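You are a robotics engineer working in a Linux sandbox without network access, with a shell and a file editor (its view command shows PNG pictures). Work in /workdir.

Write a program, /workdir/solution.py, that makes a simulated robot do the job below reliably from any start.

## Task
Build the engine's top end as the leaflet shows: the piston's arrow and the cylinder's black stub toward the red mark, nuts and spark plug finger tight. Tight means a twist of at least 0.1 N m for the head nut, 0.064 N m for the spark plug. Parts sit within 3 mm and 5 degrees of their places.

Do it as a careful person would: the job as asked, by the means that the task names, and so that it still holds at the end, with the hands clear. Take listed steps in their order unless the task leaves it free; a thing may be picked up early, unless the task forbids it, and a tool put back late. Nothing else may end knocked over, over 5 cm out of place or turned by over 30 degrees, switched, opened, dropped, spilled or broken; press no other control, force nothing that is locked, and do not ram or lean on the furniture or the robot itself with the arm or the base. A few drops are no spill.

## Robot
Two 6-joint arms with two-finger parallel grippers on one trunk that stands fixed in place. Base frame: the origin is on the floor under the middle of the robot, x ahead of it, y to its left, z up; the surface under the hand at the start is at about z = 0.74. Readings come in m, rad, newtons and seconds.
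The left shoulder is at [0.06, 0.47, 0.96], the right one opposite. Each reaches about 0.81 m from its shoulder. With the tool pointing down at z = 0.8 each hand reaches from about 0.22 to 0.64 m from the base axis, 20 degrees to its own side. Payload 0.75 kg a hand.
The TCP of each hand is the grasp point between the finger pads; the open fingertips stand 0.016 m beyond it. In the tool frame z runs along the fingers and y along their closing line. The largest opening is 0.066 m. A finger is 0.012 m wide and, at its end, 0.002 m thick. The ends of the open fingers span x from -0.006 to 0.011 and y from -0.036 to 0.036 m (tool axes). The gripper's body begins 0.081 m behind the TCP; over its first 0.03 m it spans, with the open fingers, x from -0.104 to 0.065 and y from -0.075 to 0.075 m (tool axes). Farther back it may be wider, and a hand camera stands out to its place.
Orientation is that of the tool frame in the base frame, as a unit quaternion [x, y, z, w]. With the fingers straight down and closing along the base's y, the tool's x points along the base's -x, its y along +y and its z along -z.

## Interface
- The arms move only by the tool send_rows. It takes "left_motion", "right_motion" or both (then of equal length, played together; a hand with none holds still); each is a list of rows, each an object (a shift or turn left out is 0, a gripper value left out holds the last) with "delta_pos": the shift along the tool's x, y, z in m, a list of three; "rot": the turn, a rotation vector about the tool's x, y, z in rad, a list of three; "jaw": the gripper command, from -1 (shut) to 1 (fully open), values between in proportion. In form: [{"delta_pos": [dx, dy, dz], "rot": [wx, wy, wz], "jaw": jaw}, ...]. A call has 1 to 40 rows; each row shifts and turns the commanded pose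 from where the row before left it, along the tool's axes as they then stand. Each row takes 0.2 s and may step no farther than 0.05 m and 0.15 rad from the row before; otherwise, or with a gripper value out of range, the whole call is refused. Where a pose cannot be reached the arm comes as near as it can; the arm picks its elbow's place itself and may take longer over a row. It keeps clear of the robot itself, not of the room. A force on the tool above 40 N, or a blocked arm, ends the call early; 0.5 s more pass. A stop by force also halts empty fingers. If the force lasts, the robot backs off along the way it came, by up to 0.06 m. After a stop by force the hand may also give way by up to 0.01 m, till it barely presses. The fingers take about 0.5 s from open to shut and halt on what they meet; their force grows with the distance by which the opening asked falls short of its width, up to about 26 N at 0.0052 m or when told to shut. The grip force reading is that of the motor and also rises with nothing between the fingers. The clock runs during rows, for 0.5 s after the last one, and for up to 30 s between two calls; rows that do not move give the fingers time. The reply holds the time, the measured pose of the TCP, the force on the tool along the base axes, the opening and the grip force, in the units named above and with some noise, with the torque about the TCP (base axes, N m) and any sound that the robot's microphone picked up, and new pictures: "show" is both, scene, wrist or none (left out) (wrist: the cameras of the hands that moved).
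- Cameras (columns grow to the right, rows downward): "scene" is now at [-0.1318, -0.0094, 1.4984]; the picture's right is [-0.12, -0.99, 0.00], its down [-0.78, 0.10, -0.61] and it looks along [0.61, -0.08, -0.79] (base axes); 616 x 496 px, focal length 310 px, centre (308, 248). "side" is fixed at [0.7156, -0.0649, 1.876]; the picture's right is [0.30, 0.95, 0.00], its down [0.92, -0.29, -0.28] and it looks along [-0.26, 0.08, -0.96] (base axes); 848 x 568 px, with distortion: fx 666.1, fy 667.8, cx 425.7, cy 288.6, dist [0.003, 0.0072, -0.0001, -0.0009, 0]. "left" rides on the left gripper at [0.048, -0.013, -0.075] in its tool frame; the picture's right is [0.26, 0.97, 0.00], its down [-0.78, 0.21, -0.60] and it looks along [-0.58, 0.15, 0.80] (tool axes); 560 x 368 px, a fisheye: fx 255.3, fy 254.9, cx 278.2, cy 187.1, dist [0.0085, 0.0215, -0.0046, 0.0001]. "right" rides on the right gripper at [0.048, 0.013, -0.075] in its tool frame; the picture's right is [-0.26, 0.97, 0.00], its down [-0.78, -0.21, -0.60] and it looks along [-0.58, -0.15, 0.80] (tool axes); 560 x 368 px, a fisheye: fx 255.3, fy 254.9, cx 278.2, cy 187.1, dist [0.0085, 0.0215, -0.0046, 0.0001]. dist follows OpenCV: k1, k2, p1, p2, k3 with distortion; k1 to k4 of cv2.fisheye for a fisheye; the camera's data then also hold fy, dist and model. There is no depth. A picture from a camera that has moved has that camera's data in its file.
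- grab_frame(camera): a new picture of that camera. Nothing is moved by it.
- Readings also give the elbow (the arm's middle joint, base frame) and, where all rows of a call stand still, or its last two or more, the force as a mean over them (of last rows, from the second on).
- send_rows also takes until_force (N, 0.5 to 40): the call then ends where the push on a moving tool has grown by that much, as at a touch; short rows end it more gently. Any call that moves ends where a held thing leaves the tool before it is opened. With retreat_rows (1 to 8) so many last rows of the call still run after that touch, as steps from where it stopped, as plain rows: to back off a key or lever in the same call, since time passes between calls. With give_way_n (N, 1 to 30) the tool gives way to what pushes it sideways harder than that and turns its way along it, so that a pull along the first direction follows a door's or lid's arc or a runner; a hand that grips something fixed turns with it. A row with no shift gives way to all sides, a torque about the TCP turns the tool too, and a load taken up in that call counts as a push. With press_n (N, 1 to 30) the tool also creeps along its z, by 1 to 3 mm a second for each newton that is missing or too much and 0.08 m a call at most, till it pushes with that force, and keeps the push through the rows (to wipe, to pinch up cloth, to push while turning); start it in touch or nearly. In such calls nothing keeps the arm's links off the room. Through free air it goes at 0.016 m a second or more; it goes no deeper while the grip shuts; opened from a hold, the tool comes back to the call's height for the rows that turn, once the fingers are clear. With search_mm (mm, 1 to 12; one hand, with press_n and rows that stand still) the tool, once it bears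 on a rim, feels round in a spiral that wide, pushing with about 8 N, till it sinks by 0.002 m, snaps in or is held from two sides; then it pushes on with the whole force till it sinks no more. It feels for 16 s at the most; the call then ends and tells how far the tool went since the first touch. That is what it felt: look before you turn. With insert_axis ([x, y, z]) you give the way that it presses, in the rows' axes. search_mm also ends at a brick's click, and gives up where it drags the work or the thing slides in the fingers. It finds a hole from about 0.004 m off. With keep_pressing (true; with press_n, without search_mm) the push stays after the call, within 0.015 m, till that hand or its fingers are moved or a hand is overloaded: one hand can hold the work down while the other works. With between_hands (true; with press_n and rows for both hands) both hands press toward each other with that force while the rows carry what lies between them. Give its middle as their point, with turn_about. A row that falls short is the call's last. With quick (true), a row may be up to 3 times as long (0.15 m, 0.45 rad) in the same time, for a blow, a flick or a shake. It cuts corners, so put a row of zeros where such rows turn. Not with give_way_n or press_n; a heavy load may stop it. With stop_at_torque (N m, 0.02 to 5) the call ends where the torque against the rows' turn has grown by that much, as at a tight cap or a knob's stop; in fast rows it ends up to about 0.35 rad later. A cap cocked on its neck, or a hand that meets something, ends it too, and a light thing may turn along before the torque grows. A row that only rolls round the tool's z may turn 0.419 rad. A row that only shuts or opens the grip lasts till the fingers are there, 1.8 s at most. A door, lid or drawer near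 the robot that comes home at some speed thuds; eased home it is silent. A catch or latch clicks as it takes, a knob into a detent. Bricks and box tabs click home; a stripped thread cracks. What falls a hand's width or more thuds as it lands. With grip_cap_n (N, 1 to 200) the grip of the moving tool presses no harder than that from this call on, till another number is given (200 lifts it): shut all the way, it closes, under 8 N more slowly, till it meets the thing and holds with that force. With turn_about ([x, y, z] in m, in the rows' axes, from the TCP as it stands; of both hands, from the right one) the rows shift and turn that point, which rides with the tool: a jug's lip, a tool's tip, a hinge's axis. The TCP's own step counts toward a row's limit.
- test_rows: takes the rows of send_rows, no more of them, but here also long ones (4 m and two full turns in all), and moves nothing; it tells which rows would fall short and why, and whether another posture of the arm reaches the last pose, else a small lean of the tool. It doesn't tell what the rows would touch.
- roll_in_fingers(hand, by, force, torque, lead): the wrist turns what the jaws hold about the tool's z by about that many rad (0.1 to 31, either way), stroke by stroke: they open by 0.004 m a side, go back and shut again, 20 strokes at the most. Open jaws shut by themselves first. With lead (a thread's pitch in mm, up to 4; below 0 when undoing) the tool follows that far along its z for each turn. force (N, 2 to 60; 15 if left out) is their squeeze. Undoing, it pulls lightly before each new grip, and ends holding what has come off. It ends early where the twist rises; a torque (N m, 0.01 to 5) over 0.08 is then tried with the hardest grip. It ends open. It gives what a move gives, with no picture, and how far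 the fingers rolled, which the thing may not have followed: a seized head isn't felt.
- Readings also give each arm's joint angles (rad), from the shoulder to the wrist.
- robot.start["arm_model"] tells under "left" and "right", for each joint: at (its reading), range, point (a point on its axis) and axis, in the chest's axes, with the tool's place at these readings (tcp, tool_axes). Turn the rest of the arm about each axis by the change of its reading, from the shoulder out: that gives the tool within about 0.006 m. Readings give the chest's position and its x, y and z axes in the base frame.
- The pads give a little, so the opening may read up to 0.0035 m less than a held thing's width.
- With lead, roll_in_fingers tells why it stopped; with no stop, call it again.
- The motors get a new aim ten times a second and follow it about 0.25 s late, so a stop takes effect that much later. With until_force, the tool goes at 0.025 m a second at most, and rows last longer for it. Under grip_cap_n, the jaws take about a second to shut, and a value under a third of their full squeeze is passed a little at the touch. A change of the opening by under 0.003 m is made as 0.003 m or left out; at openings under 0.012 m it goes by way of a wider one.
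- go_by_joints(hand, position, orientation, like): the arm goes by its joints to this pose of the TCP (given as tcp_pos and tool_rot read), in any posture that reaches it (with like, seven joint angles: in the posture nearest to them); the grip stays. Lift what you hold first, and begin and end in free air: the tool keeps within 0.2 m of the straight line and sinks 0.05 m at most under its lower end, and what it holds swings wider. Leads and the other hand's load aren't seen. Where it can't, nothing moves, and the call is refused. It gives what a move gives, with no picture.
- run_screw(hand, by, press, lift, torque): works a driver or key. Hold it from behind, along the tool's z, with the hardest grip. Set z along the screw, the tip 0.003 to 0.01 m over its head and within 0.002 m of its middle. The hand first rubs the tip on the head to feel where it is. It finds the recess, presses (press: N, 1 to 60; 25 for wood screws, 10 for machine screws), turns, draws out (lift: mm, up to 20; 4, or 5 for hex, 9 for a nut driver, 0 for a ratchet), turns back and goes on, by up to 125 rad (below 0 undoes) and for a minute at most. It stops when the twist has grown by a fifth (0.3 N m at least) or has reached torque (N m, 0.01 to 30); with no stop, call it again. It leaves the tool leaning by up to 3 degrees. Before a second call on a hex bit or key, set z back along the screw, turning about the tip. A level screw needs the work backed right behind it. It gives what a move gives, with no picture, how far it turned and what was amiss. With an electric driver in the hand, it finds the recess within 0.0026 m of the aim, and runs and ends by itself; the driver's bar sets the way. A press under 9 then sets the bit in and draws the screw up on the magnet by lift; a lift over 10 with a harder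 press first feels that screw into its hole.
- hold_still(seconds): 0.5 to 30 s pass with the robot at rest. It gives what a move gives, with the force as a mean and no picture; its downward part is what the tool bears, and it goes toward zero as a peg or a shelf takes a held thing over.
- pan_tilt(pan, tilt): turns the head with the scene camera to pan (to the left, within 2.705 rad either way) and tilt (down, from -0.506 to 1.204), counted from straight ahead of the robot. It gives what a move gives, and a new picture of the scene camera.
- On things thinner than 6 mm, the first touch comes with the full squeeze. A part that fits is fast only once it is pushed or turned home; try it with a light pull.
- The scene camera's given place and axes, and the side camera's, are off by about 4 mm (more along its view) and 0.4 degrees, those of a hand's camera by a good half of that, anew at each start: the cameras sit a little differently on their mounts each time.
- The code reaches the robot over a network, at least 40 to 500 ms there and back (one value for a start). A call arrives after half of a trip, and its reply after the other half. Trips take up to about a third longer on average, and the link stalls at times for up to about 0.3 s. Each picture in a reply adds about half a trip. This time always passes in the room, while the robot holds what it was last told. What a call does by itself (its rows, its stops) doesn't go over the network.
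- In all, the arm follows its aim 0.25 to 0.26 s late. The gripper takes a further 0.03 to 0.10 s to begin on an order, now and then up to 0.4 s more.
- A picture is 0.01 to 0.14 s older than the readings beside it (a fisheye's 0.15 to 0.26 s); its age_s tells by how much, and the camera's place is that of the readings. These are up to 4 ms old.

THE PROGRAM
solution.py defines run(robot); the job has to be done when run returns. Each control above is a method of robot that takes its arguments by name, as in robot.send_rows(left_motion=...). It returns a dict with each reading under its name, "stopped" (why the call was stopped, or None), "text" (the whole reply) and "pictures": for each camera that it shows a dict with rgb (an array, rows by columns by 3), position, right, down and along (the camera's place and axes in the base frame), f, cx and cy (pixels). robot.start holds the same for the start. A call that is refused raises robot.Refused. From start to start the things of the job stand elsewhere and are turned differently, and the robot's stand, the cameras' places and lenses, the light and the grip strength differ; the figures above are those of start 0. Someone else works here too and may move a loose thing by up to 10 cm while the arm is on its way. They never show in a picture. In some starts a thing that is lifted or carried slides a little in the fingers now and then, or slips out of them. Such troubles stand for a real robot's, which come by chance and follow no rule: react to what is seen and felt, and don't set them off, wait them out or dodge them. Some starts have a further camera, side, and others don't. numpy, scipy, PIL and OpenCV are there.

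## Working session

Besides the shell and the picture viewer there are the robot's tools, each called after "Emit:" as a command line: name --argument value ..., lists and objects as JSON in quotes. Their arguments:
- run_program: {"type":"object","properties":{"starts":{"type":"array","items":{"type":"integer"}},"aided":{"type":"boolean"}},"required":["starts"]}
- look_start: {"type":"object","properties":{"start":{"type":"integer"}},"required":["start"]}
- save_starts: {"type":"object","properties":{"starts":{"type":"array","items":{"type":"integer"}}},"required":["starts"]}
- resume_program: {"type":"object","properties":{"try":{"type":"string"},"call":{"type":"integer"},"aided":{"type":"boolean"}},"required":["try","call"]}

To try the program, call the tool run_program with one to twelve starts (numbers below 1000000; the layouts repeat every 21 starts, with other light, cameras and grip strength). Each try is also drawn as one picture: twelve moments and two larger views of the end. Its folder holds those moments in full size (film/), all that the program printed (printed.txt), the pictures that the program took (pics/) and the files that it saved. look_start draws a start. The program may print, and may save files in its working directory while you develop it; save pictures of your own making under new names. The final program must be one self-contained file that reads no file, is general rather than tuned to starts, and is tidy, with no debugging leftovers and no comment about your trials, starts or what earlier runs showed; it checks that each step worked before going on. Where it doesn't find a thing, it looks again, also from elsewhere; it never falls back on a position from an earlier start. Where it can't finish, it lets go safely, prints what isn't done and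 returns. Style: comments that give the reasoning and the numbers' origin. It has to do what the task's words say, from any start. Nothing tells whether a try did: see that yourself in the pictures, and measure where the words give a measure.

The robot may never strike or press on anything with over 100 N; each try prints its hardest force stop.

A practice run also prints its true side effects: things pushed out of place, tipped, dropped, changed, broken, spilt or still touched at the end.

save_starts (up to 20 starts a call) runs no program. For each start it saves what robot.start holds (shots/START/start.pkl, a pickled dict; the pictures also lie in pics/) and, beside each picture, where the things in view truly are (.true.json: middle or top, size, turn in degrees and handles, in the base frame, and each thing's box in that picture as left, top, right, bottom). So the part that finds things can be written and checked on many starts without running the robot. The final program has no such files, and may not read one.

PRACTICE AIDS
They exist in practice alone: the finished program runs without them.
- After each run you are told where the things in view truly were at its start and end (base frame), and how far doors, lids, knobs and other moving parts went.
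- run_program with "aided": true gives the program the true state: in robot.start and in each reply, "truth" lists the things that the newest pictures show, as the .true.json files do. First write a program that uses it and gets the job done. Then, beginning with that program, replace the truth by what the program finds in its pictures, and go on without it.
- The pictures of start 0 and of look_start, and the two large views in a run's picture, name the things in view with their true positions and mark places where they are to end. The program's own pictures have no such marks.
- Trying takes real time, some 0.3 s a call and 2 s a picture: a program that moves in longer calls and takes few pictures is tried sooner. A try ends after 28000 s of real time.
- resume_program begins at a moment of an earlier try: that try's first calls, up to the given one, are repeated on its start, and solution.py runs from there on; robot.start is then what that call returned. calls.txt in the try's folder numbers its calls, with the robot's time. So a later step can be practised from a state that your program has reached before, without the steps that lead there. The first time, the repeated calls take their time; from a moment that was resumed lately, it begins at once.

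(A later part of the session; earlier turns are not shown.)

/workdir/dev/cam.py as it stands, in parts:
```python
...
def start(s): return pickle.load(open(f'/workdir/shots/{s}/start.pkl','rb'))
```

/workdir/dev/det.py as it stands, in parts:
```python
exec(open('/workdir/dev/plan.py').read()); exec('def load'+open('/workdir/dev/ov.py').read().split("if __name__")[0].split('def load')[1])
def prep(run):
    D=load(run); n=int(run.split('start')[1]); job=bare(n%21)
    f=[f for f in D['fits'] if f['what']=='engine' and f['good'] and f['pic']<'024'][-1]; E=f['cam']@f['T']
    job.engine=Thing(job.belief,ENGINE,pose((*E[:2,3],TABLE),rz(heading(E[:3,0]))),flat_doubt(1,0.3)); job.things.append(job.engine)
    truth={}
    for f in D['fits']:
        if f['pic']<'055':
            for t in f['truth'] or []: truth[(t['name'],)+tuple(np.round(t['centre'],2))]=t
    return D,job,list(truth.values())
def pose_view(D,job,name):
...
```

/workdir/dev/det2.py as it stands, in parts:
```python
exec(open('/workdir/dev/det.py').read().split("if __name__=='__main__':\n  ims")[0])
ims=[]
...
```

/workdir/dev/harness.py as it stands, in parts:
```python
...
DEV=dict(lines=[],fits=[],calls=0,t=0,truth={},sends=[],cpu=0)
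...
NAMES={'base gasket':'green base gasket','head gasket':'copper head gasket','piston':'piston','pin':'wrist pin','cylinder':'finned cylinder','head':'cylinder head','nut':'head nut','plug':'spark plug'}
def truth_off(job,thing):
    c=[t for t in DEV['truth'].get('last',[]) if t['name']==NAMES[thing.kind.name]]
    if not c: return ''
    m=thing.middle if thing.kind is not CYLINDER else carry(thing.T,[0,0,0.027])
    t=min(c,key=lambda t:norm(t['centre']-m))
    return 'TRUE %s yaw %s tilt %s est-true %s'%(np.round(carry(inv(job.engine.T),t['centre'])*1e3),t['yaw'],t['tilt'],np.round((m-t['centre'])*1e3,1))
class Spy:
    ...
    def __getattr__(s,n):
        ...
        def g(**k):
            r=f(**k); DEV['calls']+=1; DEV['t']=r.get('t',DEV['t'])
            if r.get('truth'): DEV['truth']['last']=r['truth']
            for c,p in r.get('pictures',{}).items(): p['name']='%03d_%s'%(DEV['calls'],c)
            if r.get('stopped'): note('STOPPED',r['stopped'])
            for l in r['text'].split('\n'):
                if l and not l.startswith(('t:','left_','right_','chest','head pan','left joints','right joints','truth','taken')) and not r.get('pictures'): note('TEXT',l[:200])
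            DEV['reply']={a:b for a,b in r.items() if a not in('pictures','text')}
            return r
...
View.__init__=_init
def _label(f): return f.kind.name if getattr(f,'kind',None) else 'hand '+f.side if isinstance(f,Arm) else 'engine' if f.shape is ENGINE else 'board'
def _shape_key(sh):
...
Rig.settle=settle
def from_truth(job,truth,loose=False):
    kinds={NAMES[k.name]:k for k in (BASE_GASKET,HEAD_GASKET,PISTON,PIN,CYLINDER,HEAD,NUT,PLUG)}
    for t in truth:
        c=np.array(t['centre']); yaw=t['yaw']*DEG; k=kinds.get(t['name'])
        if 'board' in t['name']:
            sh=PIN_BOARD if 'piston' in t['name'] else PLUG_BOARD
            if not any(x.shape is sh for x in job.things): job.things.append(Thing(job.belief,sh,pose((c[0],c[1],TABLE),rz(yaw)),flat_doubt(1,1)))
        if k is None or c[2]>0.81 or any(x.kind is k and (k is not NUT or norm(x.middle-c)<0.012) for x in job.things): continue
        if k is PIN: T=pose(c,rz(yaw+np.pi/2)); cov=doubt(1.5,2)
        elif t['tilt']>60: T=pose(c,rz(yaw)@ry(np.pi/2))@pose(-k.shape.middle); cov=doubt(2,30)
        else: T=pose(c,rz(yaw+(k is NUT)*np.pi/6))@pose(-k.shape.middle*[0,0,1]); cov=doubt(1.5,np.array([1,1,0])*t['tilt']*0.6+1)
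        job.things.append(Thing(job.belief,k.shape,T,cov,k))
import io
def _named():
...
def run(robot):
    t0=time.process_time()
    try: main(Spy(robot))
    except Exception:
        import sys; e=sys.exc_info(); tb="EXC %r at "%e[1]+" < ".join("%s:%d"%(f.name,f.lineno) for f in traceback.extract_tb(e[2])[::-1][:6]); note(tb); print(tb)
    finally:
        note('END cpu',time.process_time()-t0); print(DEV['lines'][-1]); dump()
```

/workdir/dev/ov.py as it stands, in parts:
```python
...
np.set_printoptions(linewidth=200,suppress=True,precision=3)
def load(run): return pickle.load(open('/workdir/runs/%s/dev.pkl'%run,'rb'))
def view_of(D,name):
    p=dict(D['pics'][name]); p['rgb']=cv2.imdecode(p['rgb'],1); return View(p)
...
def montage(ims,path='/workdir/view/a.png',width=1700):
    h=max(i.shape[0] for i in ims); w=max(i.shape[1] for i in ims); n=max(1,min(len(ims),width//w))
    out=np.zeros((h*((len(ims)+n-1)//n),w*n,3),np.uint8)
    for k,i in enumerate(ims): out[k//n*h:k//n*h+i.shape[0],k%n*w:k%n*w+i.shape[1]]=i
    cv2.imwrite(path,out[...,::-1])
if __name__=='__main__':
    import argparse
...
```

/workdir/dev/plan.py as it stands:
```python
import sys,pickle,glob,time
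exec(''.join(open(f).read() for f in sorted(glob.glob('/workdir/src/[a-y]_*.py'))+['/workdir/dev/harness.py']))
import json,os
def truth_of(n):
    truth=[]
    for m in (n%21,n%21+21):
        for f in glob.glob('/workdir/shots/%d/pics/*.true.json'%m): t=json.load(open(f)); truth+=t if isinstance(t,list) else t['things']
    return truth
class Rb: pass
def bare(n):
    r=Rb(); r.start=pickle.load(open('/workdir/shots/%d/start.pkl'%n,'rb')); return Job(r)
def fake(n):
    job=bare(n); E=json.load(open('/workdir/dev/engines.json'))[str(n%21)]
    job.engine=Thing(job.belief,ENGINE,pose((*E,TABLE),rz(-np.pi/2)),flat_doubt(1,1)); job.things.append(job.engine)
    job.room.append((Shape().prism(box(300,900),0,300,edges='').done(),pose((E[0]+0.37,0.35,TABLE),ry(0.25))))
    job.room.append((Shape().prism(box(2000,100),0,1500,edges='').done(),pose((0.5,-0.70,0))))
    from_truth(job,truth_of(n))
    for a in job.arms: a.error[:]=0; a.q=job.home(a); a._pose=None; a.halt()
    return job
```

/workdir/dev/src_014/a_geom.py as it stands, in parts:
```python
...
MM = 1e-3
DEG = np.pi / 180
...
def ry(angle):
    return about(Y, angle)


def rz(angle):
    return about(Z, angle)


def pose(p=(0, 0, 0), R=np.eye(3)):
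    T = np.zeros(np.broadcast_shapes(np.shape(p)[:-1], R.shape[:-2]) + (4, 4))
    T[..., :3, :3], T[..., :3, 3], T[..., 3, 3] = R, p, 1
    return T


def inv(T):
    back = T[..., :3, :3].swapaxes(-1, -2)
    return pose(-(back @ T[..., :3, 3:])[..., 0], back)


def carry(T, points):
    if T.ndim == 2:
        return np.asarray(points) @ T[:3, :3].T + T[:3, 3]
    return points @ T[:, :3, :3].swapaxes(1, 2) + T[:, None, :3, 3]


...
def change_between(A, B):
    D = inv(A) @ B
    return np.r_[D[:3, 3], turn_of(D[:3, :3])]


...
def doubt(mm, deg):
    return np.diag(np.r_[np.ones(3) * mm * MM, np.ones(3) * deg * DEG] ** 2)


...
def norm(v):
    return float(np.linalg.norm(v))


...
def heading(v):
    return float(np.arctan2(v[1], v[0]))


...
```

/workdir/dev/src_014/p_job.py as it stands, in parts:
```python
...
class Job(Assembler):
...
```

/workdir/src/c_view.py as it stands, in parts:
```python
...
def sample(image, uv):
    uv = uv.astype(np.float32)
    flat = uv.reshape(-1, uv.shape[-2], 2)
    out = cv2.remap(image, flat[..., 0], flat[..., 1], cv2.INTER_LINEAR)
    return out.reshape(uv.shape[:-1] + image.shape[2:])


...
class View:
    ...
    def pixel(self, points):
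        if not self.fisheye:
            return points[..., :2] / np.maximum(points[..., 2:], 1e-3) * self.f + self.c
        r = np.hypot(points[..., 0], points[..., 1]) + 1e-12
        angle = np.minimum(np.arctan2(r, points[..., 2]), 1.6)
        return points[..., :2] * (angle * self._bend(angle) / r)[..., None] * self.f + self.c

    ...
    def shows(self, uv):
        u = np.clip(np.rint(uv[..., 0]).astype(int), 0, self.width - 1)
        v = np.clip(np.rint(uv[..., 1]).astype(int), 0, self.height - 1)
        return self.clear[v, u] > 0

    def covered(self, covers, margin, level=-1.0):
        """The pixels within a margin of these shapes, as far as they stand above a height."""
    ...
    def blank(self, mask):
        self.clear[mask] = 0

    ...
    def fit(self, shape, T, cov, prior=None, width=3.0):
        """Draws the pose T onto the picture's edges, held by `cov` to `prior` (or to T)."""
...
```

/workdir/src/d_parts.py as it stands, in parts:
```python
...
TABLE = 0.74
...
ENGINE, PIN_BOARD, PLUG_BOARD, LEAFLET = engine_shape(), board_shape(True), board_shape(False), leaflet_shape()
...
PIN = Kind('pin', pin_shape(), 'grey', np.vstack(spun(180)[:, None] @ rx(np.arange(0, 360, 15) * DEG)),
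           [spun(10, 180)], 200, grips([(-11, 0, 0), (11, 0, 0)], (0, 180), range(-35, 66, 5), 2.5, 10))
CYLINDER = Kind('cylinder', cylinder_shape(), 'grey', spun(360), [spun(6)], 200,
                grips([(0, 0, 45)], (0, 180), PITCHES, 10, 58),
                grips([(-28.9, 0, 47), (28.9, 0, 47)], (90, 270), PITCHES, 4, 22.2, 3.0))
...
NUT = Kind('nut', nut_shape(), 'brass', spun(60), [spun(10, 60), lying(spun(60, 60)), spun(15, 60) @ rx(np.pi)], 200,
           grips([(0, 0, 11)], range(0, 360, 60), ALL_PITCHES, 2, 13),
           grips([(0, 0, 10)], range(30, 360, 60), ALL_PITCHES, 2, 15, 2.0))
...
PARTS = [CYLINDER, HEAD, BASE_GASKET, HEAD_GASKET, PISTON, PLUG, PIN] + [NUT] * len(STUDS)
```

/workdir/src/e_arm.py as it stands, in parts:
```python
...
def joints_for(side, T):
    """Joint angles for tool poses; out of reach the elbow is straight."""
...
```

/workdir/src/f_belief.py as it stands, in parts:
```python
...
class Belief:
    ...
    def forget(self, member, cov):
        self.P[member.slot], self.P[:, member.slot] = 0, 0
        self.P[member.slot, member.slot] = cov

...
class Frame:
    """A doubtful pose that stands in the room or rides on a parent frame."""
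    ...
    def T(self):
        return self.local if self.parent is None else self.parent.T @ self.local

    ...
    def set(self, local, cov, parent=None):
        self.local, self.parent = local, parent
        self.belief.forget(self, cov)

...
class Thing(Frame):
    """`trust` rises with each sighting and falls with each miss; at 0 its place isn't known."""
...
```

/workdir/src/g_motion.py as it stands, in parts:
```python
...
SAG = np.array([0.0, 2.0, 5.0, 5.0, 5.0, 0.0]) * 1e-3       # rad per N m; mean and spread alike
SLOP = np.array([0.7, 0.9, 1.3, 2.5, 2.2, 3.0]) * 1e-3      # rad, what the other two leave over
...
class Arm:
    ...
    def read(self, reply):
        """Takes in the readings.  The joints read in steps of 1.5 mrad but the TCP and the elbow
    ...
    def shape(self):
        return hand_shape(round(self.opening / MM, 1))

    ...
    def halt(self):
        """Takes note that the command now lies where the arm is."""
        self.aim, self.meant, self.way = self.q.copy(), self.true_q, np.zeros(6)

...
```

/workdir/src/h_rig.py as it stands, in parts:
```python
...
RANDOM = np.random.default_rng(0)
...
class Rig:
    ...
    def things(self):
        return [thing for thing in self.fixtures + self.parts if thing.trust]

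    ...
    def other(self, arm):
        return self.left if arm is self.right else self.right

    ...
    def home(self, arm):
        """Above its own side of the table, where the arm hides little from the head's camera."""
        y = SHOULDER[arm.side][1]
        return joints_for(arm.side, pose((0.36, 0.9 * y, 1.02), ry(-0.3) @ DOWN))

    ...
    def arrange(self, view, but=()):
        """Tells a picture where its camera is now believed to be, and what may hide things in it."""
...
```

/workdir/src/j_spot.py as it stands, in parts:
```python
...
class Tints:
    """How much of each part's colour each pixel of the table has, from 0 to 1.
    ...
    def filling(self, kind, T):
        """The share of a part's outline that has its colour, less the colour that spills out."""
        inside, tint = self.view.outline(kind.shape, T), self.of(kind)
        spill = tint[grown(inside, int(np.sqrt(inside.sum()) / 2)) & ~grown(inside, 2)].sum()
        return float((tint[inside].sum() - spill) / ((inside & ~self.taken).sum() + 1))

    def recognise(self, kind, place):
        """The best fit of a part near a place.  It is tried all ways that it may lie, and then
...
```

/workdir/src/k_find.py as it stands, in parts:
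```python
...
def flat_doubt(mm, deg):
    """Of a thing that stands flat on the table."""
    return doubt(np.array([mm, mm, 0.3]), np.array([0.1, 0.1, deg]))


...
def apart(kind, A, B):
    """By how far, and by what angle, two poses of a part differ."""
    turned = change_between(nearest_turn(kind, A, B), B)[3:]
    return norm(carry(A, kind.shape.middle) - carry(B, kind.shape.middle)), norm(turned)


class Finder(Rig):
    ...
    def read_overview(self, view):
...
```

```bash
cd /workdir; python - <<'E'
s=open('dev/harness.py').read()
a=s.index('def from_truth'); b=s.index('import io')
s=s[:a]+s[b:]
s=s.replace("""'engine' if f.shape is ENGINE else 'board'""","""'engine' if f.shape is ENGINE else 'leaflet' if f.shape is LEAFLET else 'board'""")
s=s.replace("    return 'TRUE %s yaw %s tilt %s est-true %s'%(np.round(carry(inv(job.engine.T),t['centre'])*1e3),t['yaw'],t['tilt'],np.round((m-t['centre'])*1e3,1))","    return 'TRUE %s yaw %s/%.0f tilt %s/%.0f est-true %s'%(np.round(carry(inv(job.engine.T),t['centre'])*1e3),t['yaw'],heading(thing.T[:3,0])/DEG,t['tilt'],np.arccos(np.clip(thing.T[2,2],-1,1))/DEG,np.round((m-t['centre'])*1e3,1))")
open('dev/harness.py','w').write(s)
open('dev/plan.py','w').write('''import sys,pickle,glob,time
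exec(''.join(open(f).read() for f in sorted(glob.glob('/workdir/src/[a-y]_*.py'))+['/workdir/dev/harness.py']))
import json,os
def truth_of(n):
    truth=[]
    for m in (n%21,n%21+21):
        for f in glob.glob('/workdir/shots/%d/pics/*.true.json'%m): t=json.load(open(f)); truth+=t if isinstance(t,list) else t['things']
    return truth
class Rb: pass
def bare(n):
    r=Rb(); r.start=pickle.load(open('/workdir/shots/%d/start.pkl'%n,'rb')); return Job(r)
def put_at(t,T,cov=doubt(1,1)): t.set(T,cov); t.trust=2
def from_truth(job,truth):
    kinds={NAMES[k.name]:k for k in PARTS}
    for t in truth:
        c=np.array(t['centre']); yaw=t['yaw']*DEG; k=kinds.get(t['name'])
        if 'board' in t['name']: put_at(job.boards['piston' not in t['name']],pose((c[0],c[1],TABLE),rz(yaw)))
        if 'leaflet' in t['name']: put_at(job.leaflet,pose((*c[:2],TABLE),rz(yaw+np.pi/2))@pose((-0.0965,0,0)))
        free=[p for p in job.parts if p.kind is k and not p.trust]
        if not free or any(x.kind is k and norm(x.middle-c)<0.012 for x in job.loose): continue
        if k is PIN: T=pose(c,rz(yaw+np.pi/2))
        elif t['tilt']>60: T=pose(c,rz(yaw)@ry(np.pi/2))@pose(-k.shape.middle)
        else: T=pose(c,rz(yaw+(k is NUT)*np.pi/6))@pose(-k.shape.middle*[0,0,1])
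        put_at(free[0],T)
def homed(job):
    for a in job.arms: a.error[:]=0; a.q=job.home(a); a._pose=None; a.halt()
    return job
def fake(n):
    job=bare(n); E=json.load(open('/workdir/dev/engines.json'))[str(n%21)]
    put_at(job.engine,pose((*E,TABLE),rz(-np.pi/2)))
    job.room.append((WALL,pose((0.5,-0.65,0)))); job.bounds=np.array([(E[0]-0.215,-0.63),(0.78,0.5)])
    from_truth(job,truth_of(n))
    return homed(job)
''')
E
cat > dev/surv.py <<'E'
exec(open('/workdir/dev/plan.py').read()); exec('def load'+open('/workdir/dev/ov.py').read().split("if __name__")[0].split('def load')[1])
def show(job,n,tag,t0):
    ref=fake(n); s='%s %.1fs'%(tag,time.process_time()-t0)
    for a,b in zip(job.fixtures,ref.fixtures):
        c=change_between(b.T,a.T); s+=' | '+('%4.0f %4.0f %4.1f'%(c[0]*1e3,c[1]*1e3,c[5]/DEG) if a.trust else '   missing   ') if b.trust else ' | noref'
    print(s,None if job.bounds is None else np.round(job.bounds[0]-[ref.engine.T[0,3],0],3),[l.split()[4] for l in DEV['lines'] if 'fixture' in l],flush=True); DEV['lines'].clear()
if sys.argv[1]=='runs':
    for r in sorted(glob.glob('runs/01[34]_*')):
        n=int(r.split('start')[1]); D=load(r[5:]); job=homed(bare(n)); t0=time.process_time()
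        job.read_overview(view_of(D,[k for k in D['pics'] if 'scene' in k][0])); show(job,n,r[5:],t0)
else:
    for n in range(int(sys.argv[1]),int(sys.argv[2])):
        job=bare(n); t0=time.process_time(); job.read_overview(View(job.robot.start['pictures']['scene'])); show(job,n,str(n),t0)
E
python dev/surv.py runs
```

```text
013_start1 7.0s |   -7   -1 -0.0 |   -3   -4  0.2 |   -9    0  0.6 | noref [-0.21  -0.614] ['0.7459', '0.7364', '0.7121', '0.8644']
013_start13 7.1s |   -1   -4  0.2 |    1   -4  0.1 |   -3   -3 -0.2 |    4    1 -0.5 [-0.214 -0.62 ] ['0.7895', '0.6844', '0.874', '0.8849']
013_start3 7.4s |    1    0  0.3 |    4   -0  0.0 |   -1    2 -0.1 | noref [-0.256 -0.676] ['0.7334', '0.7368', '0.6721', '0.8359']
013_start5 7.5s |   -2   -2  0.3 |    0   -4  0.3 |   -3   -2 -0.2 | noref [-0.209 -0.618] ['0.8552', '0.7747', '0.8546', '0.8912']
013_start6 7.4s |   -2   -4  0.4 |   -1   -7  1.0 |   -4   -2  0.6 | noref [-0.215 -0.615] ['0.8113', '0.6802', '0.7893', '0.8998']
013_start8 6.9s |   -2   -6  0.4 |    1   -8  0.1 |   -3   -5  0.2 |   -2    0  0.2 [-0.208 -0.716] ['0.7021', '0.7982', '0.7794', '0.7927']
014_start0 7.7s |   -6   -2  0.1 |   -5   -3  0.2 |  -10    2  0.6 | noref [-0.211 -0.614] ['0.8358', '0.7338', '0.8645', '0.806']
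014_start1 6.9s |   -7   -1 -0.1 |   -3   -4  0.2 |   -9   -0  0.6 | noref [-0.21  -0.614] ['0.7462', '0.7377', '0.7077', '0.8637']
014_start13 7.8s |   -1   -4  0.2 |    1   -3  0.1 |   -3   -3 -0.2 |    4    1 -0.4 [-0.214 -0.62 ] ['0.7911', '0.6653', '0.8521', '0.8951']
014_start2 6.7s |   -0   -3  0.4 |    3   -4  0.8 |   -1   -1  0.8 | noref [-0.312 -0.624] ['0.7391', '0.7827', '0.6994', '0.8059']
014_start3 7.4s |    1   -0  0.4 |    4   -0  0.0 |   -1    2 -0.1 | noref [-0.256 -0.676] ['0.7337', '0.7353', '0.6728', '0.8362']
014_start5 7.7s |   -2   -2  0.3 |    0   -4  0.3 |   -3   -2 -0.2 | noref [-0.209 -0.618] ['0.8581', '0.7743', '0.8554', '0.89']
014_start6 8.1s |   -2   -3  0.4 |   -1   -7  1.0 |   -4   -1  0.6 | noref [-0.215 -0.615] ['0.8109', '0.6818', '0.7943', '0.8928']
014_start8 7.2s |   -2   -6  0.4 |    1   -8  0.1 |   -3   -5  0.2 |   -2    0  0.2 [-0.208 -0.716] ['0.7008', '0.798', '0.8069', '0.7935']
```

```bash
cd /workdir; export OMP_NUM_THREADS=1 OPENBLAS_NUM_THREADS=1; (python dev/surv.py 0 20 > /tmp/s1.txt 2>&1 &) ; python dev/surv.py 20 40 > /tmp/s2.txt 2>&1; sleep 5; cat /tmp/s1.txt /tmp/s2.txt | cut -c1-170
```

```text
0 8.4s |   -6   -5  0.2 |   -5   -7  0.2 |  -10   -1  0.9 | noref [-0.211 -0.616] ['0.8309', '0.851', '0.8601', '0.7527']
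1 7.7s |   -8   -1  0.1 |   -5   -5  0.3 |   -9   -1  0.5 | noref [-0.21  -0.616] ['0.7559', '0.6977', '0.7386', '0.9085']
2 7.2s |    0   -1  0.2 |    3   -2  0.8 |    0    0  0.7 | noref [-0.311 -0.626] ['0.7224', '0.8778', '0.6602', '0.8413']
3 7.6s |    1   -1  0.3 |    2   -1  0.2 |   -0    1 -0.2 | noref [-0.256 -0.676] ['0.7341', '0.8116', '0.685', '0.8289']
4 7.0s |   -3   -1  0.4 |   -4   -3  0.1 |   -4    2  1.1 | noref [-0.254 -0.666] ['0.7972', '0.9039', '0.8612', '0.7951']
5 7.6s |   -3   -6  0.2 |   -2   -7  0.3 |   -4   -6 -0.1 | noref [-0.211 -0.618] ['0.8557', '0.8284', '0.857', '0.8678']
6 7.9s |   -2   -6  0.3 |   -2   -9  0.8 |   -2   -5  0.6 | noref [-0.216 -0.616] ['0.8095', '0.7867', '0.8756', '0.896']
7 7.0s |   -6  -10  0.5 |   -3  -13 -0.3 |   -7   -8  0.3 | noref [-0.21  -0.615] ['0.7129', '0.8454', '0.5858', '0.8334']
8 7.0s |   -2   -6  0.4 |    1   -8  0.1 |   -4   -5  0.2 |   -1    0  0.2 [-0.208 -0.714] ['0.7016', '0.8017', '0.7628', '0.8203']
9 7.8s |   -2   -6  0.1 |   -2   -7 -0.1 |   -3   -6  0.1 |    0    3  0.8 [-0.21  -0.619] ['0.7865', '0.8307', '0.775', '0.8165']
10 8.1s |    5   -5 -0.2 |    6   -2 -0.0 |    6   -6 -0.4 | noref [-0.212 -0.731] ['0.7455', '0.9036', '0.7743', '0.8984']
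11 8.0s |    6   -6 -0.4 |    9   -2 -0.4 |    4   -9 -0.2 | noref [-0.209 -0.629] ['0.7661', '0.9041', '0.7683', '0.8248']
12 8.2s |   -6   -6  0.2 |   -3   -8  0.4 |   -8   -9  0.2 | noref [-0.21  -0.714] ['0.8061', '0.7357', '0.7521', '0.865']
13 7.9s |   -3   -9  0.3 |   -1   -9  0.1 |   -5   -8 -0.1 |   -3    3  0.5 [-0.214 -0.619] ['0.787', '0.8247', '0.8868', '0.8861']
14 7.7s |    0   -7 -0.2 |    1   -7  0.2 |   -5   -8 -0.7 | noref [-0.211 -0.675] ['0.7607', '0.8476', '0.8365', '0.7984']
15 7.9s |   -1   -3  0.1 | noref |   -4   -4 -0.4 | noref [-0.206 -0.665] ['0.8142', '0.7798', '0.8504', '0.8702']
16 6.9s |   -3   -9  0.1 |   -1   -9 -0.3 |   -3  -10 -0.5 | noref [-0.211 -0.72 ] ['0.6726', '0.8745', '0.6557', '0.7853']
17 7.6s |   -3   -2  0.1 |   -3   -3 -0.2 |   -4   -2  0.7 | noref [-0.308 -0.615] ['0.7833', '0.9333', '0.8719', '0.8441']
18 7.1s |    8    4 -0.2 |    9    6  0.2 |    7    4 -0.1 | noref [-0.203 -0.626] ['0.7791', '0.7335', '0.719', '0.8047']
19 7.1s |    7   -1 -0.2 |    9   -1 -0.9 | noref | noref [-0.199 -0.622] ['0.7311', '0.7746', '0.8276', '0.6852']
20 7.6s |   -7    3  0.1 |    missing    |   -7    3  0.6 | noref [-0.203 -0.662] ['0.8494', '0.9127', 'None', '0.8986']
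21 7.9s |    3   -2  0.0 |    4   -1 -0.2 |    0   -3  0.2 | noref [-0.207 -0.626] ['0.7874', '0.8256', '0.8148', '0.7589']
22 8.4s |    5   -2 -0.4 |    7    1 -0.3 |    5   -3  0.1 | noref [-0.214 -0.631] ['0.8156', '0.7121', '0.7924', '0.9131']
23 7.1s |    3   -7  0.3 |    9   -5  0.8 |    1   -6  0.6 | noref [-0.308 -0.626] ['0.7102', '0.8658', '0.5735', '0.7745']
24 8.1s |    1   -8 -0.5 |    5   -5 -0.4 |   -2   -9 -0.9 | noref [-0.255 -0.675] ['0.6825', '0.8237', '0.5759', '0.7222']
25 7.9s |    3    1 -0.2 |    4   -1 -0.1 |    2   -0  0.2 | noref [-0.257 -0.668] ['0.8326', '0.8764', '0.6884', '0.7801']
26 7.6s |   -2   -3  0.4 |   -1   -5  0.5 |   -5   -2  0.2 | noref [-0.207 -0.62 ] ['0.6685', '0.8454', '0.7284', '0.7628']
27 7.3s |   -5   -8  0.5 |   -5  -11  1.2 |   -6   -5  0.6 | noref [-0.214 -0.614] ['0.7893', '0.7983', '0.7839', '0.8756']
28 7.1s |   -5   -6  0.7 |   -3  -10  0.5 |   -5   -4  0.4 | noref [-0.2   -0.618] ['0.7717', '0.8686', '0.6658', '0.8541']
29 8.0s |    3   -3  0.2 |    6   -3  0.1 |    1   -2  0.1 |    3   -5  0.5 [-0.205 -0.726] ['0.6696', '0.7981', '0.7815', '0.7921']
30 7.2s |    0   -1 -0.4 |    2   -1  0.1 |   -1   -1 -0.2 |    5   -0 -0.0 [-0.21  -0.615] ['0.7797', '0.7794', '0.7368', '0.8172']
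31 7.6s |   -0   -3 -0.1 |    1   -2  0.1 |   -1   -5 -0.3 | noref [-0.213 -0.719] ['0.7135', '0.8914', '0.7591', '0.8851']
32 7.0s |   -2  -10  0.1 |    2  -10  0.1 |   -4  -11  0.2 | noref [-0.204 -0.614] ['0.7679', '0.8934', '0.7771', '0.8007']
33 7.9s |    4   -7 -0.3 |    4   -6  0.3 |    5   -8 -0.4 | noref [-0.206 -0.725] ['0.7984', '0.8262', '0.7331', '0.881']
34 7.4s |    5   -2 -0.3 |    5   -1  0.2 |    3   -3 -0.4 |    5   -5 -0.7 [-0.209 -0.626] ['0.7705', '0.7915', '0.8552', '0.8801']
35 7.0s |   -9   -4  0.1 |   -8   -3  0.3 |  -13   -2 -0.3 | noref [-0.206 -0.662] ['0.7516', '0.891', '0.7735', '0.7395']
36 6.6s |   -2   -4 -0.3 | noref |   -4   -4 -0.5 | noref [-0.214 -0.665] ['0.7351', '0.8074', '0.8146', '0.847']
37 7.6s |    1    0  0.0 |    3   -1 -0.4 |   -1    0 -0.3 | noref [-0.197 -0.722] ['0.7253', '0.7041', '0.6453', '0.7975']
38 8.2s |    8    1 -0.4 |    9    1 -0.7 |    8   -0  0.1 | noref [-0.308 -0.63 ] ['0.791', '0.9165', '0.8884', '0.8713']
39 6.7s |   -1   -4  0.4 |    2   -5  0.3 |   -2   -3  0.3 | noref [-0.211 -0.619] ['0.7371', '0.7063', '0.6555', '0.7515']
```

```bash
cd /workdir; python - <<'E'
s=open('dev/det.py').read()
s=s.replace("job.engine=Thing(job.belief,ENGINE,pose((*E[:2,3],TABLE),rz(heading(E[:3,0]))),flat_doubt(1,0.3)); job.things.append(job.engine)","put_at(job.engine,pose((*E[:2,3],TABLE),rz(heading(E[:3,0]))),flat_doubt(1,0.3)); job.bounds=np.array([(0.25,-0.63),(0.78,0.5)])")
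s=s[:s.index("if __name__")]
open('dev/det.py','w').write(s)
E
cat > dev/close.py <<'E'
exec(open('/workdir/dev/det.py').read())
ims=[]
for r in sorted(glob.glob('runs/01[234]_*')):
    try: D,job,truth=prep(r[5:])
    except Exception as e: print(r,e); continue
    for kind in [k for k in PARTS[:8] if k.name in sys.argv[1:]]:
      for f in D['fits']:
        if f['what']!=kind.name or f['held']: continue
        W=f['cam']@f['T']; m=carry(W,kind.shape.middle)
        if m[2]>0.81 or norm(f['T'][:3,3])<0.125: continue
        v=pose_view(D,job,f['pic']); t0=time.process_time(); T=Tints(v,job.bounds,job.engine.T); g=T.recognise(kind,m+RANDOM.normal(0,0.003,3))
        d=np.array(apart(kind,g.T,f['T']))/[MM,DEG]; ex=''
        if kind is CYLINDER:
            fl=v.fit(kind.shape,g.T@pose(R=rz(np.pi)),doubt(1,1),width=1.0); ex='flip %.3f'%fl.score
            if d[1]>90: ex+=' WRONG'
            c=np.clip(v.pixel(carry(g.T,kind.shape.middle)).astype(int),100,[459,267]); im=v.rgb[c[1]-100:c[1]+100,c[0]-100:c[0]+100].copy(); cv2.putText(im,r[6:8]+r[14:]+' '+f['pic'][:3]+ex[10:],(2,12),0,0.45,(255,0,0)); ims.append(im)
        print(r[5:],f['pic'],kind.name,'%.3f fill %.2f'%(g.score,T.filling(kind,g.T)),g.good,'old %.2f'%f['score'],d.round(1),'dist %.0f'%(norm(g.T[:3,3])*1e3),ex,'%.1fs'%(time.process_time()-t0),flush=True)
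if ims: montage(ims)
E
python dev/close.py cylinder
```

```text
Traceback (most recent call last):
  File "/workdir/dev/close.py", line 1, in <module>
    exec(open('/workdir/dev/det.py').read())
    ~~~~^^^^^^^^^^^^^^^^^^^^^^^^^^^^^^^^^^^^
  File "<string>", line 1
    exec(open('/workdir/dev/plan.py').read()); exec('def load'+open('/workdir/dev/ov.py').read().split("
                                                                                                       ^
SyntaxError: unterminated string literal (detected at line 1)
```

View /workdir/view/a.png

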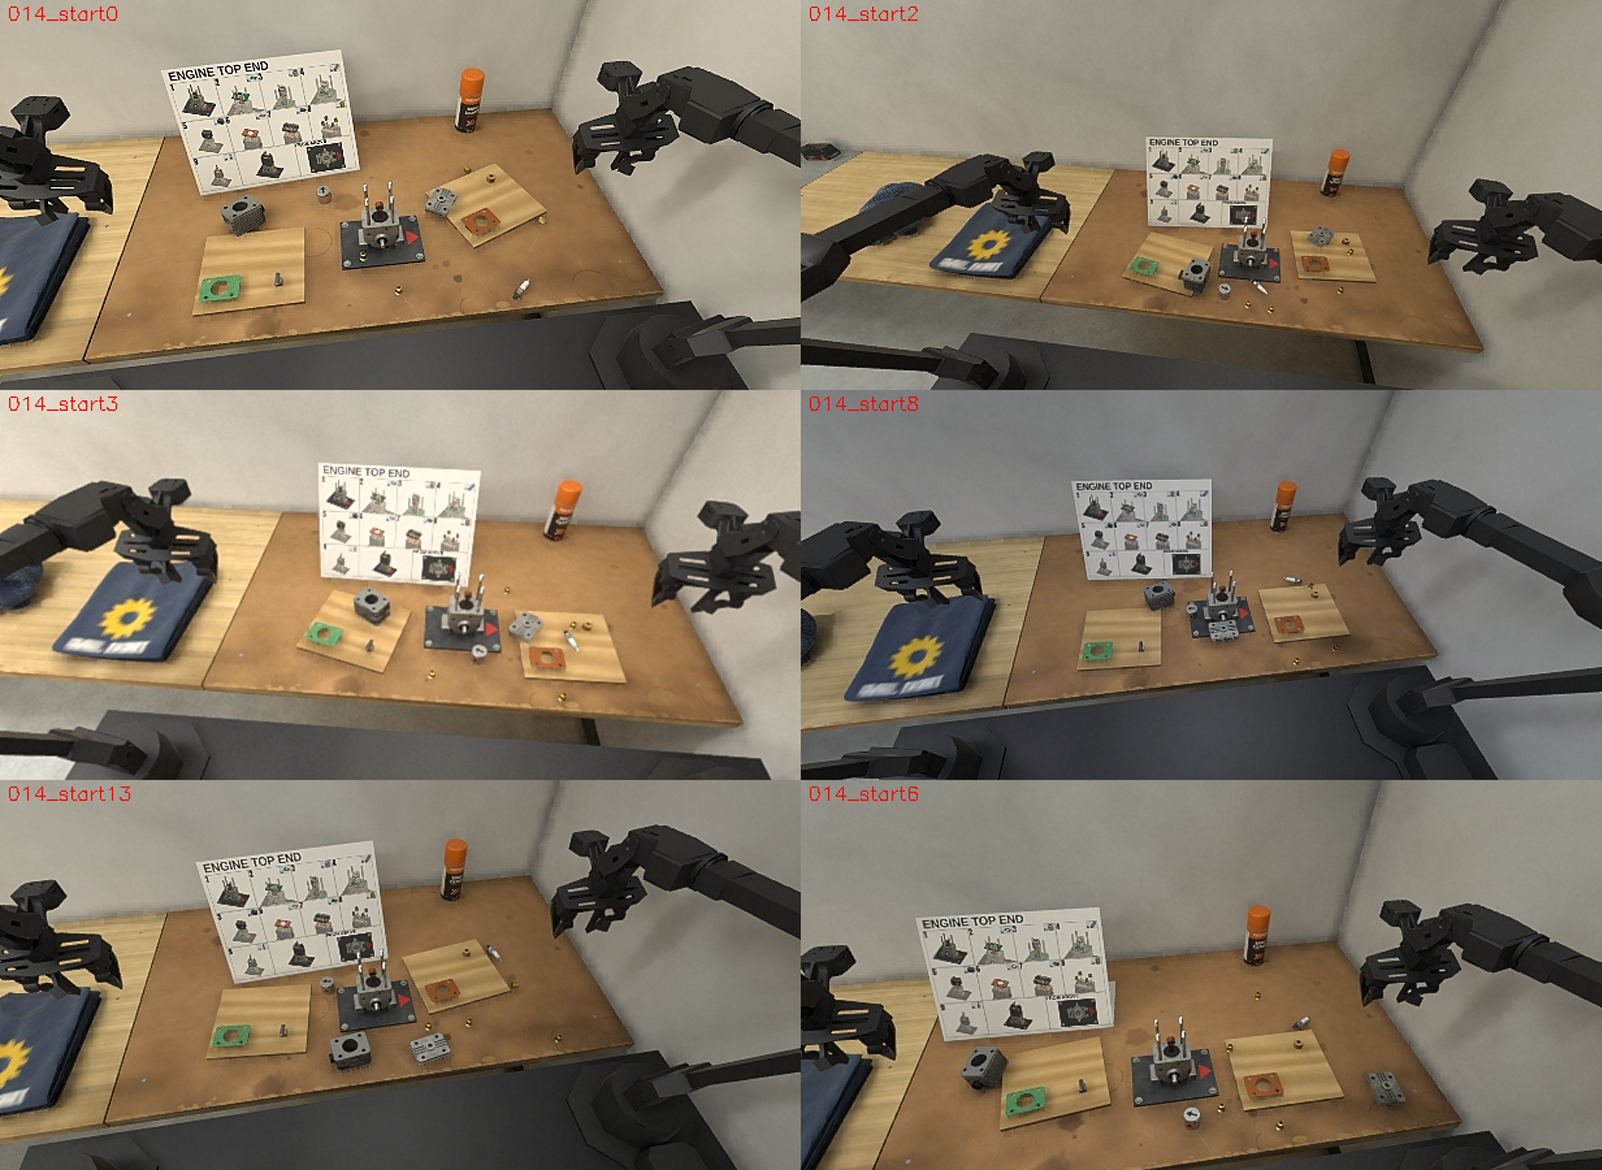

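```bash
cd /workdir; cat > dev/det.py <<'E'
exec(open('/workdir/dev/plan.py').read()); exec('def load'+open('/workdir/dev/ov.py').read().split("if __name__")[0].split('def load')[1])
def prep(run):
    D=load(run); n=int(run.split('start')[1]); job=bare(n%21)
    f=[f for f in D['fits'] if f['what']=='engine' and f['good'] and f['pic']<'024'][-1]; E=f['cam']@f['T']
    put_at(job.engine,pose((*E[:2,3],TABLE),rz(heading(E[:3,0]))),flat_doubt(1,0.3)); job.bounds=np.array([(0.25,-0.63),(0.78,0.5)])
    truth={}
    for f in D['fits']:
        if f['pic']<'055':
            for t in f['truth'] or []: truth[(t['name'],)+tuple(np.round(t['centre'],2))]=t
    return D,job,list(truth.values())
def pose_view(D,job,name):
    f=[f for f in D['fits'] if f['pic']==name][-1]; v=view_of(D,name); v.name=name
    for a in job.arms: a.error[:]=0; a.q=job.home(a); a._pose=None; job.belief.forget(a,np.diag(np.r_[SLOP,SAG*0+1e-6,SLOP]**2))
    if 'scene' in name: v.camera=Frame(job.belief,f['cam'],doubt(3,0.4))
    else:
        a=getattr(job,name.split('_')[1]); h=[g for g in D['fits'] if g['pic']==name and g['what']=='hand '+a.side]
        if h: a.camera.set(inv(h[0]['T']),doubt(0.2,0.1),a); a.opening=float(h[0]['shape'][11:-1])*MM
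        a.q=joints_for(a.side,f['cam']@inv(a.camera.local)); a._pose=None; v.camera=a.camera
    job.arrange(v); return v
E
python dev/close.py cylinder
```

```text
runs/012_start13 list index out of range
runs/012_start9 list index out of range
013_start5 202_left cylinder 0.267 fill 0.00 False old 0.66 [ 2.7 12.2] dist 194 flip 0.243 0.5s
013_start5 204_left cylinder 0.224 fill 0.15 False old 0.58 [28.5 18.9] dist 182 flip 0.214 0.5s
013_start5 208_left cylinder 0.586 fill 0.77 False old 0.78 [  6.2 179.5] dist 153 flip 0.684 WRONG 0.7s
013_start5 212_left cylinder 0.372 fill 0.88 False old 0.76 [ 5.8 15.5] dist 125 flip 0.335 0.7s
013_start5 228_right cylinder 0.651 fill 0.91 True old 0.86 [ 10.3 179.8] dist 200 flip 0.642 WRONG 0.4s
013_start5 230_right cylinder 0.477 fill 0.77 True old 0.61 [  5.9 170.2] dist 185 flip 0.404 WRONG 0.4s
013_start5 234_right cylinder 0.844 fill 0.83 False old 0.79 [ 10. 180.] dist 159 flip 0.787 WRONG 0.7s
013_start5 237_right cylinder 0.765 fill 0.77 False old 0.76 [0. 0.] dist 135 flip 0.817 0.7s
014_start0 281_left cylinder 0.816 fill 0.50 True old 0.81 [0.1 0.1] dist 204 flip 0.808 0.5s
014_start0 283_left cylinder 0.722 fill 0.40 True old 0.73 [0.  0.1] dist 187 flip 0.655 0.5s
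014_start0 287_left cylinder 0.769 fill 0.65 False old 0.77 [0.1 0.2] dist 148 flip 0.700 0.4s
014_start1 208_left cylinder 0.755 fill 0.64 True old 0.80 [0.1 0. ] dist 191 flip 0.682 0.5s
014_start1 210_left cylinder 0.743 fill 0.49 True old 0.77 [0.1 0.2] dist 193 flip 0.716 0.5s
014_start1 214_left cylinder 0.765 fill 0.42 True old 0.76 [0. 0.] dist 170 flip 0.710 0.5s
014_start1 217_left cylinder 0.716 fill 0.39 True old 0.72 [0. 0.] dist 148 flip 0.671 0.5s
014_start1 232_left cylinder 0.684 fill 0.92 True old 0.72 [0.1 0. ] dist 203 flip 0.688 0.4s
014_start1 234_left cylinder 0.709 fill 0.96 True old 0.73 [0.1 0.1] dist 191 flip 0.628 0.4s
014_start1 240_right cylinder 0.892 fill 0.81 True old 0.88 [  9.9 180. ] dist 180 flip 0.886 WRONG 0.6s
014_start1 242_right cylinder 0.832 fill 0.81 True old 0.83 [0.1 0.3] dist 158 flip 0.825 0.6s
014_start5 280_left cylinder 0.779 fill 0.37 True old 0.67 [1.6 0.9] dist 183 flip 0.689 0.4s
014_start5 282_left cylinder 0.731 fill 0.82 True old 0.72 [0.3 0.2] dist 181 flip 0.697 0.4s
014_start5 286_left cylinder 0.492 fill 0.77 False old 0.79 [4.7 9.5] dist 151 flip 0.437 0.7s
014_start5 289_left cylinder 0.403 fill 0.76 False old 0.76 [13.4 88.4] dist 139 flip 0.382 0.7s
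014_start5 307_right cylinder 0.684 fill 0.92 True old 0.88 [ 10.3 179.9] dist 200 flip 0.671 WRONG 0.4s
014_start5 309_right cylinder 0.597 fill 0.80 True old 0.77 [0.1 0.3] dist 201 flip 0.604 0.7s
014_start5 313_right cylinder 0.893 fill 0.81 True old 0.89 [0.1 0.4] dist 176 flip 0.896 0.6s
014_start5 316_right cylinder 0.836 fill 0.82 True old 0.82 [ 10. 180.] dist 153 flip 0.826 WRONG 0.7s
```

View /workdir/view/a.png

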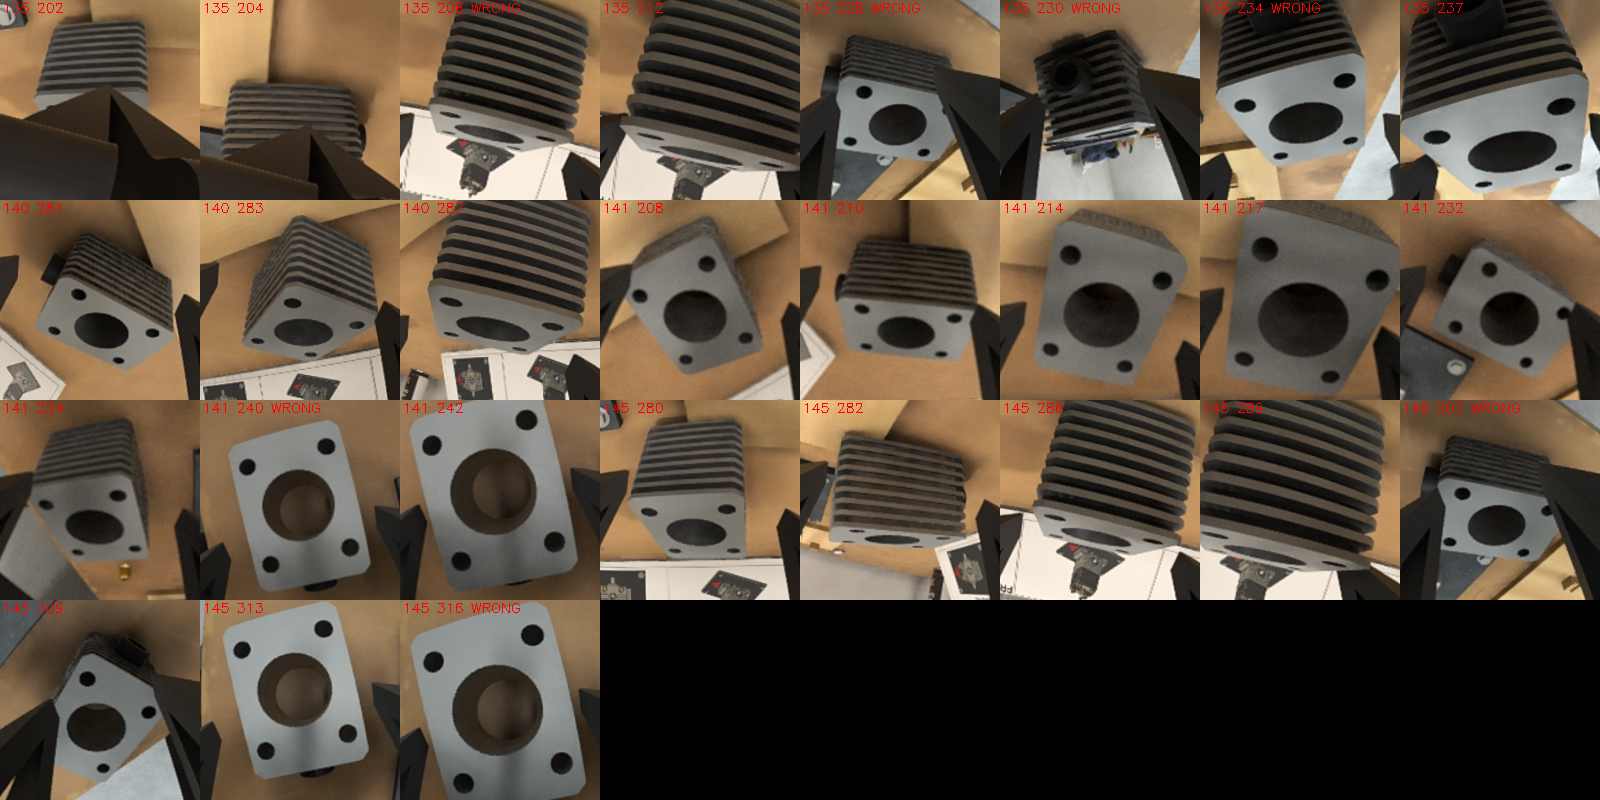

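```bash
cd /workdir; cat >> src/j_spot.py <<'E'


def stub_evidence(view, T):
    """Above 0 if a cylinder at T has its black stub at its +x end, below 0 if at the other.

    The middle of the end that is in sight is compared with the fins to both sides of it: it is
    under half as bright with the stub, and alike without.
    """
    eye = inv(T)[:3, 3]
    end = np.sign(eye[0])
    if abs(eye[0]) - 0.04 < 0.3 * norm(eye):
        return 0.0
    levels = []
    for x, y in ((45, 0), (40, 19), (40, -19)):
        patch = np.array([(end * x, y + dy, z) for dy in (-3, 0, 3) for z in np.arange(15, 27.5, 0.5)]) * MM
        uv = view.pixel(carry(T, patch))
        if view.shows(uv).all():
            levels.append(sample(view.soft, uv).mean())
        elif not levels:
            return 0.0
    return float(end * (np.log(max(levels[1:]) / levels[0]) - 0.35)) if levels[1:] else 0.0
E
cat > dev/stub.py <<'E'
exec(open('/workdir/dev/det.py').read())
for r in sorted(glob.glob('runs/01[34]_*')):
    D=load(r[5:])
    for f in D['fits']:
        if f['what']=='cylinder' and f['good']:
            v=view_of(D,f['pic']); v.T=f['cam']; v.blank(v.covered([(eval(k),T) for k,T in f['covers'] if k],3)) if f['held']==False and carry(f['cam']@f['T'],CYLINDER.shape.middle)[2]<0.81 else None
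            e=inv(f['T'])[:3,3]; s=stub_evidence(v,f['T'])
            if s: print(r[5:],f['pic'],f['held'],(e*1e3).round(),'%.2f'%s)
E
python dev/stub.py
```

```text
013_start5 230_right False [168. -60.  65.] 1.57
013_start5 246_left True [-164.  -91.   -1.] -0.07
013_start5 250_left True [-162.  -93.    0.] -0.10
013_start5 252_left True [-162.  -94.   11.] -0.19
013_start5 258_left True [-161.  -94.   84.] 0.14
013_start5 262_left False [-163.  -91.   83.] 0.19
014_start0 283_left False [-123.  -63.  126.] 0.32
014_start0 287_left False [-118.  -12.   88.] 0.32
014_start0 290_left False [-101.   -9.   71.] 0.30
014_start1 234_left False [-118.   46.  144.] 0.27
014_start1 251_left True [-161.  -93.   -7.] -0.07
014_start1 258_left True [-159.  -94.   -7.] -0.10
014_start1 260_left True [-159.  -95.    3.] -0.14
014_start1 265_left True [-158.  -96.   75.] 0.12
014_start1 269_left False [-159.  -95.   76.] 0.13
014_start5 298_left True [-92. -14.  56.] 0.28
014_start5 326_left True [-160.  -93.    1.] -0.11
014_start5 333_left True [-159.  -96.    1.] -0.12
014_start5 335_left True [-158.  -97.   11.] -0.21
014_start5 344_left True [-157.  -97.   85.] 0.09
014_start5 348_left False [-159.  -94.   84.] 0.14
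```

```bash
cd /workdir; for r in runs/014_*; do echo $r $(stat -c %y $r/solution.py | cut -c12-19) $(stat -c %y $r/notes.txt | cut -c12-19) $(stat -c %y $r/film.png | cut -c12-19) $(ls $r/pics/*.png | wc -l) $(tail -1 $r/notes.txt); done
```

```text
runs/014_start0 17:05:11 17:16:11 00:00:00 117 301 714 END cpu 39.14
runs/014_start1 17:05:12 17:30:38 00:00:00 202 565 1651 END cpu 64.86
runs/014_start13 17:05:09 17:06:19 00:00:00 18 35 79 END cpu 6.386
runs/014_start2 17:05:12 17:12:47 00:00:00 74 173 453 END cpu 24.48
runs/014_start3 17:05:34 17:12:50 00:00:00 74 193 477 END cpu 27.06
runs/014_start5 17:05:38 17:27:46 00:00:00 196 511 1462 END cpu 67.55
runs/014_start6 17:05:38 17:10:21 00:00:00 51 127 327 END cpu 20.08
runs/014_start8 17:05:40 17:14:45 00:00:00 92 235 602 END cpu 31.55
```

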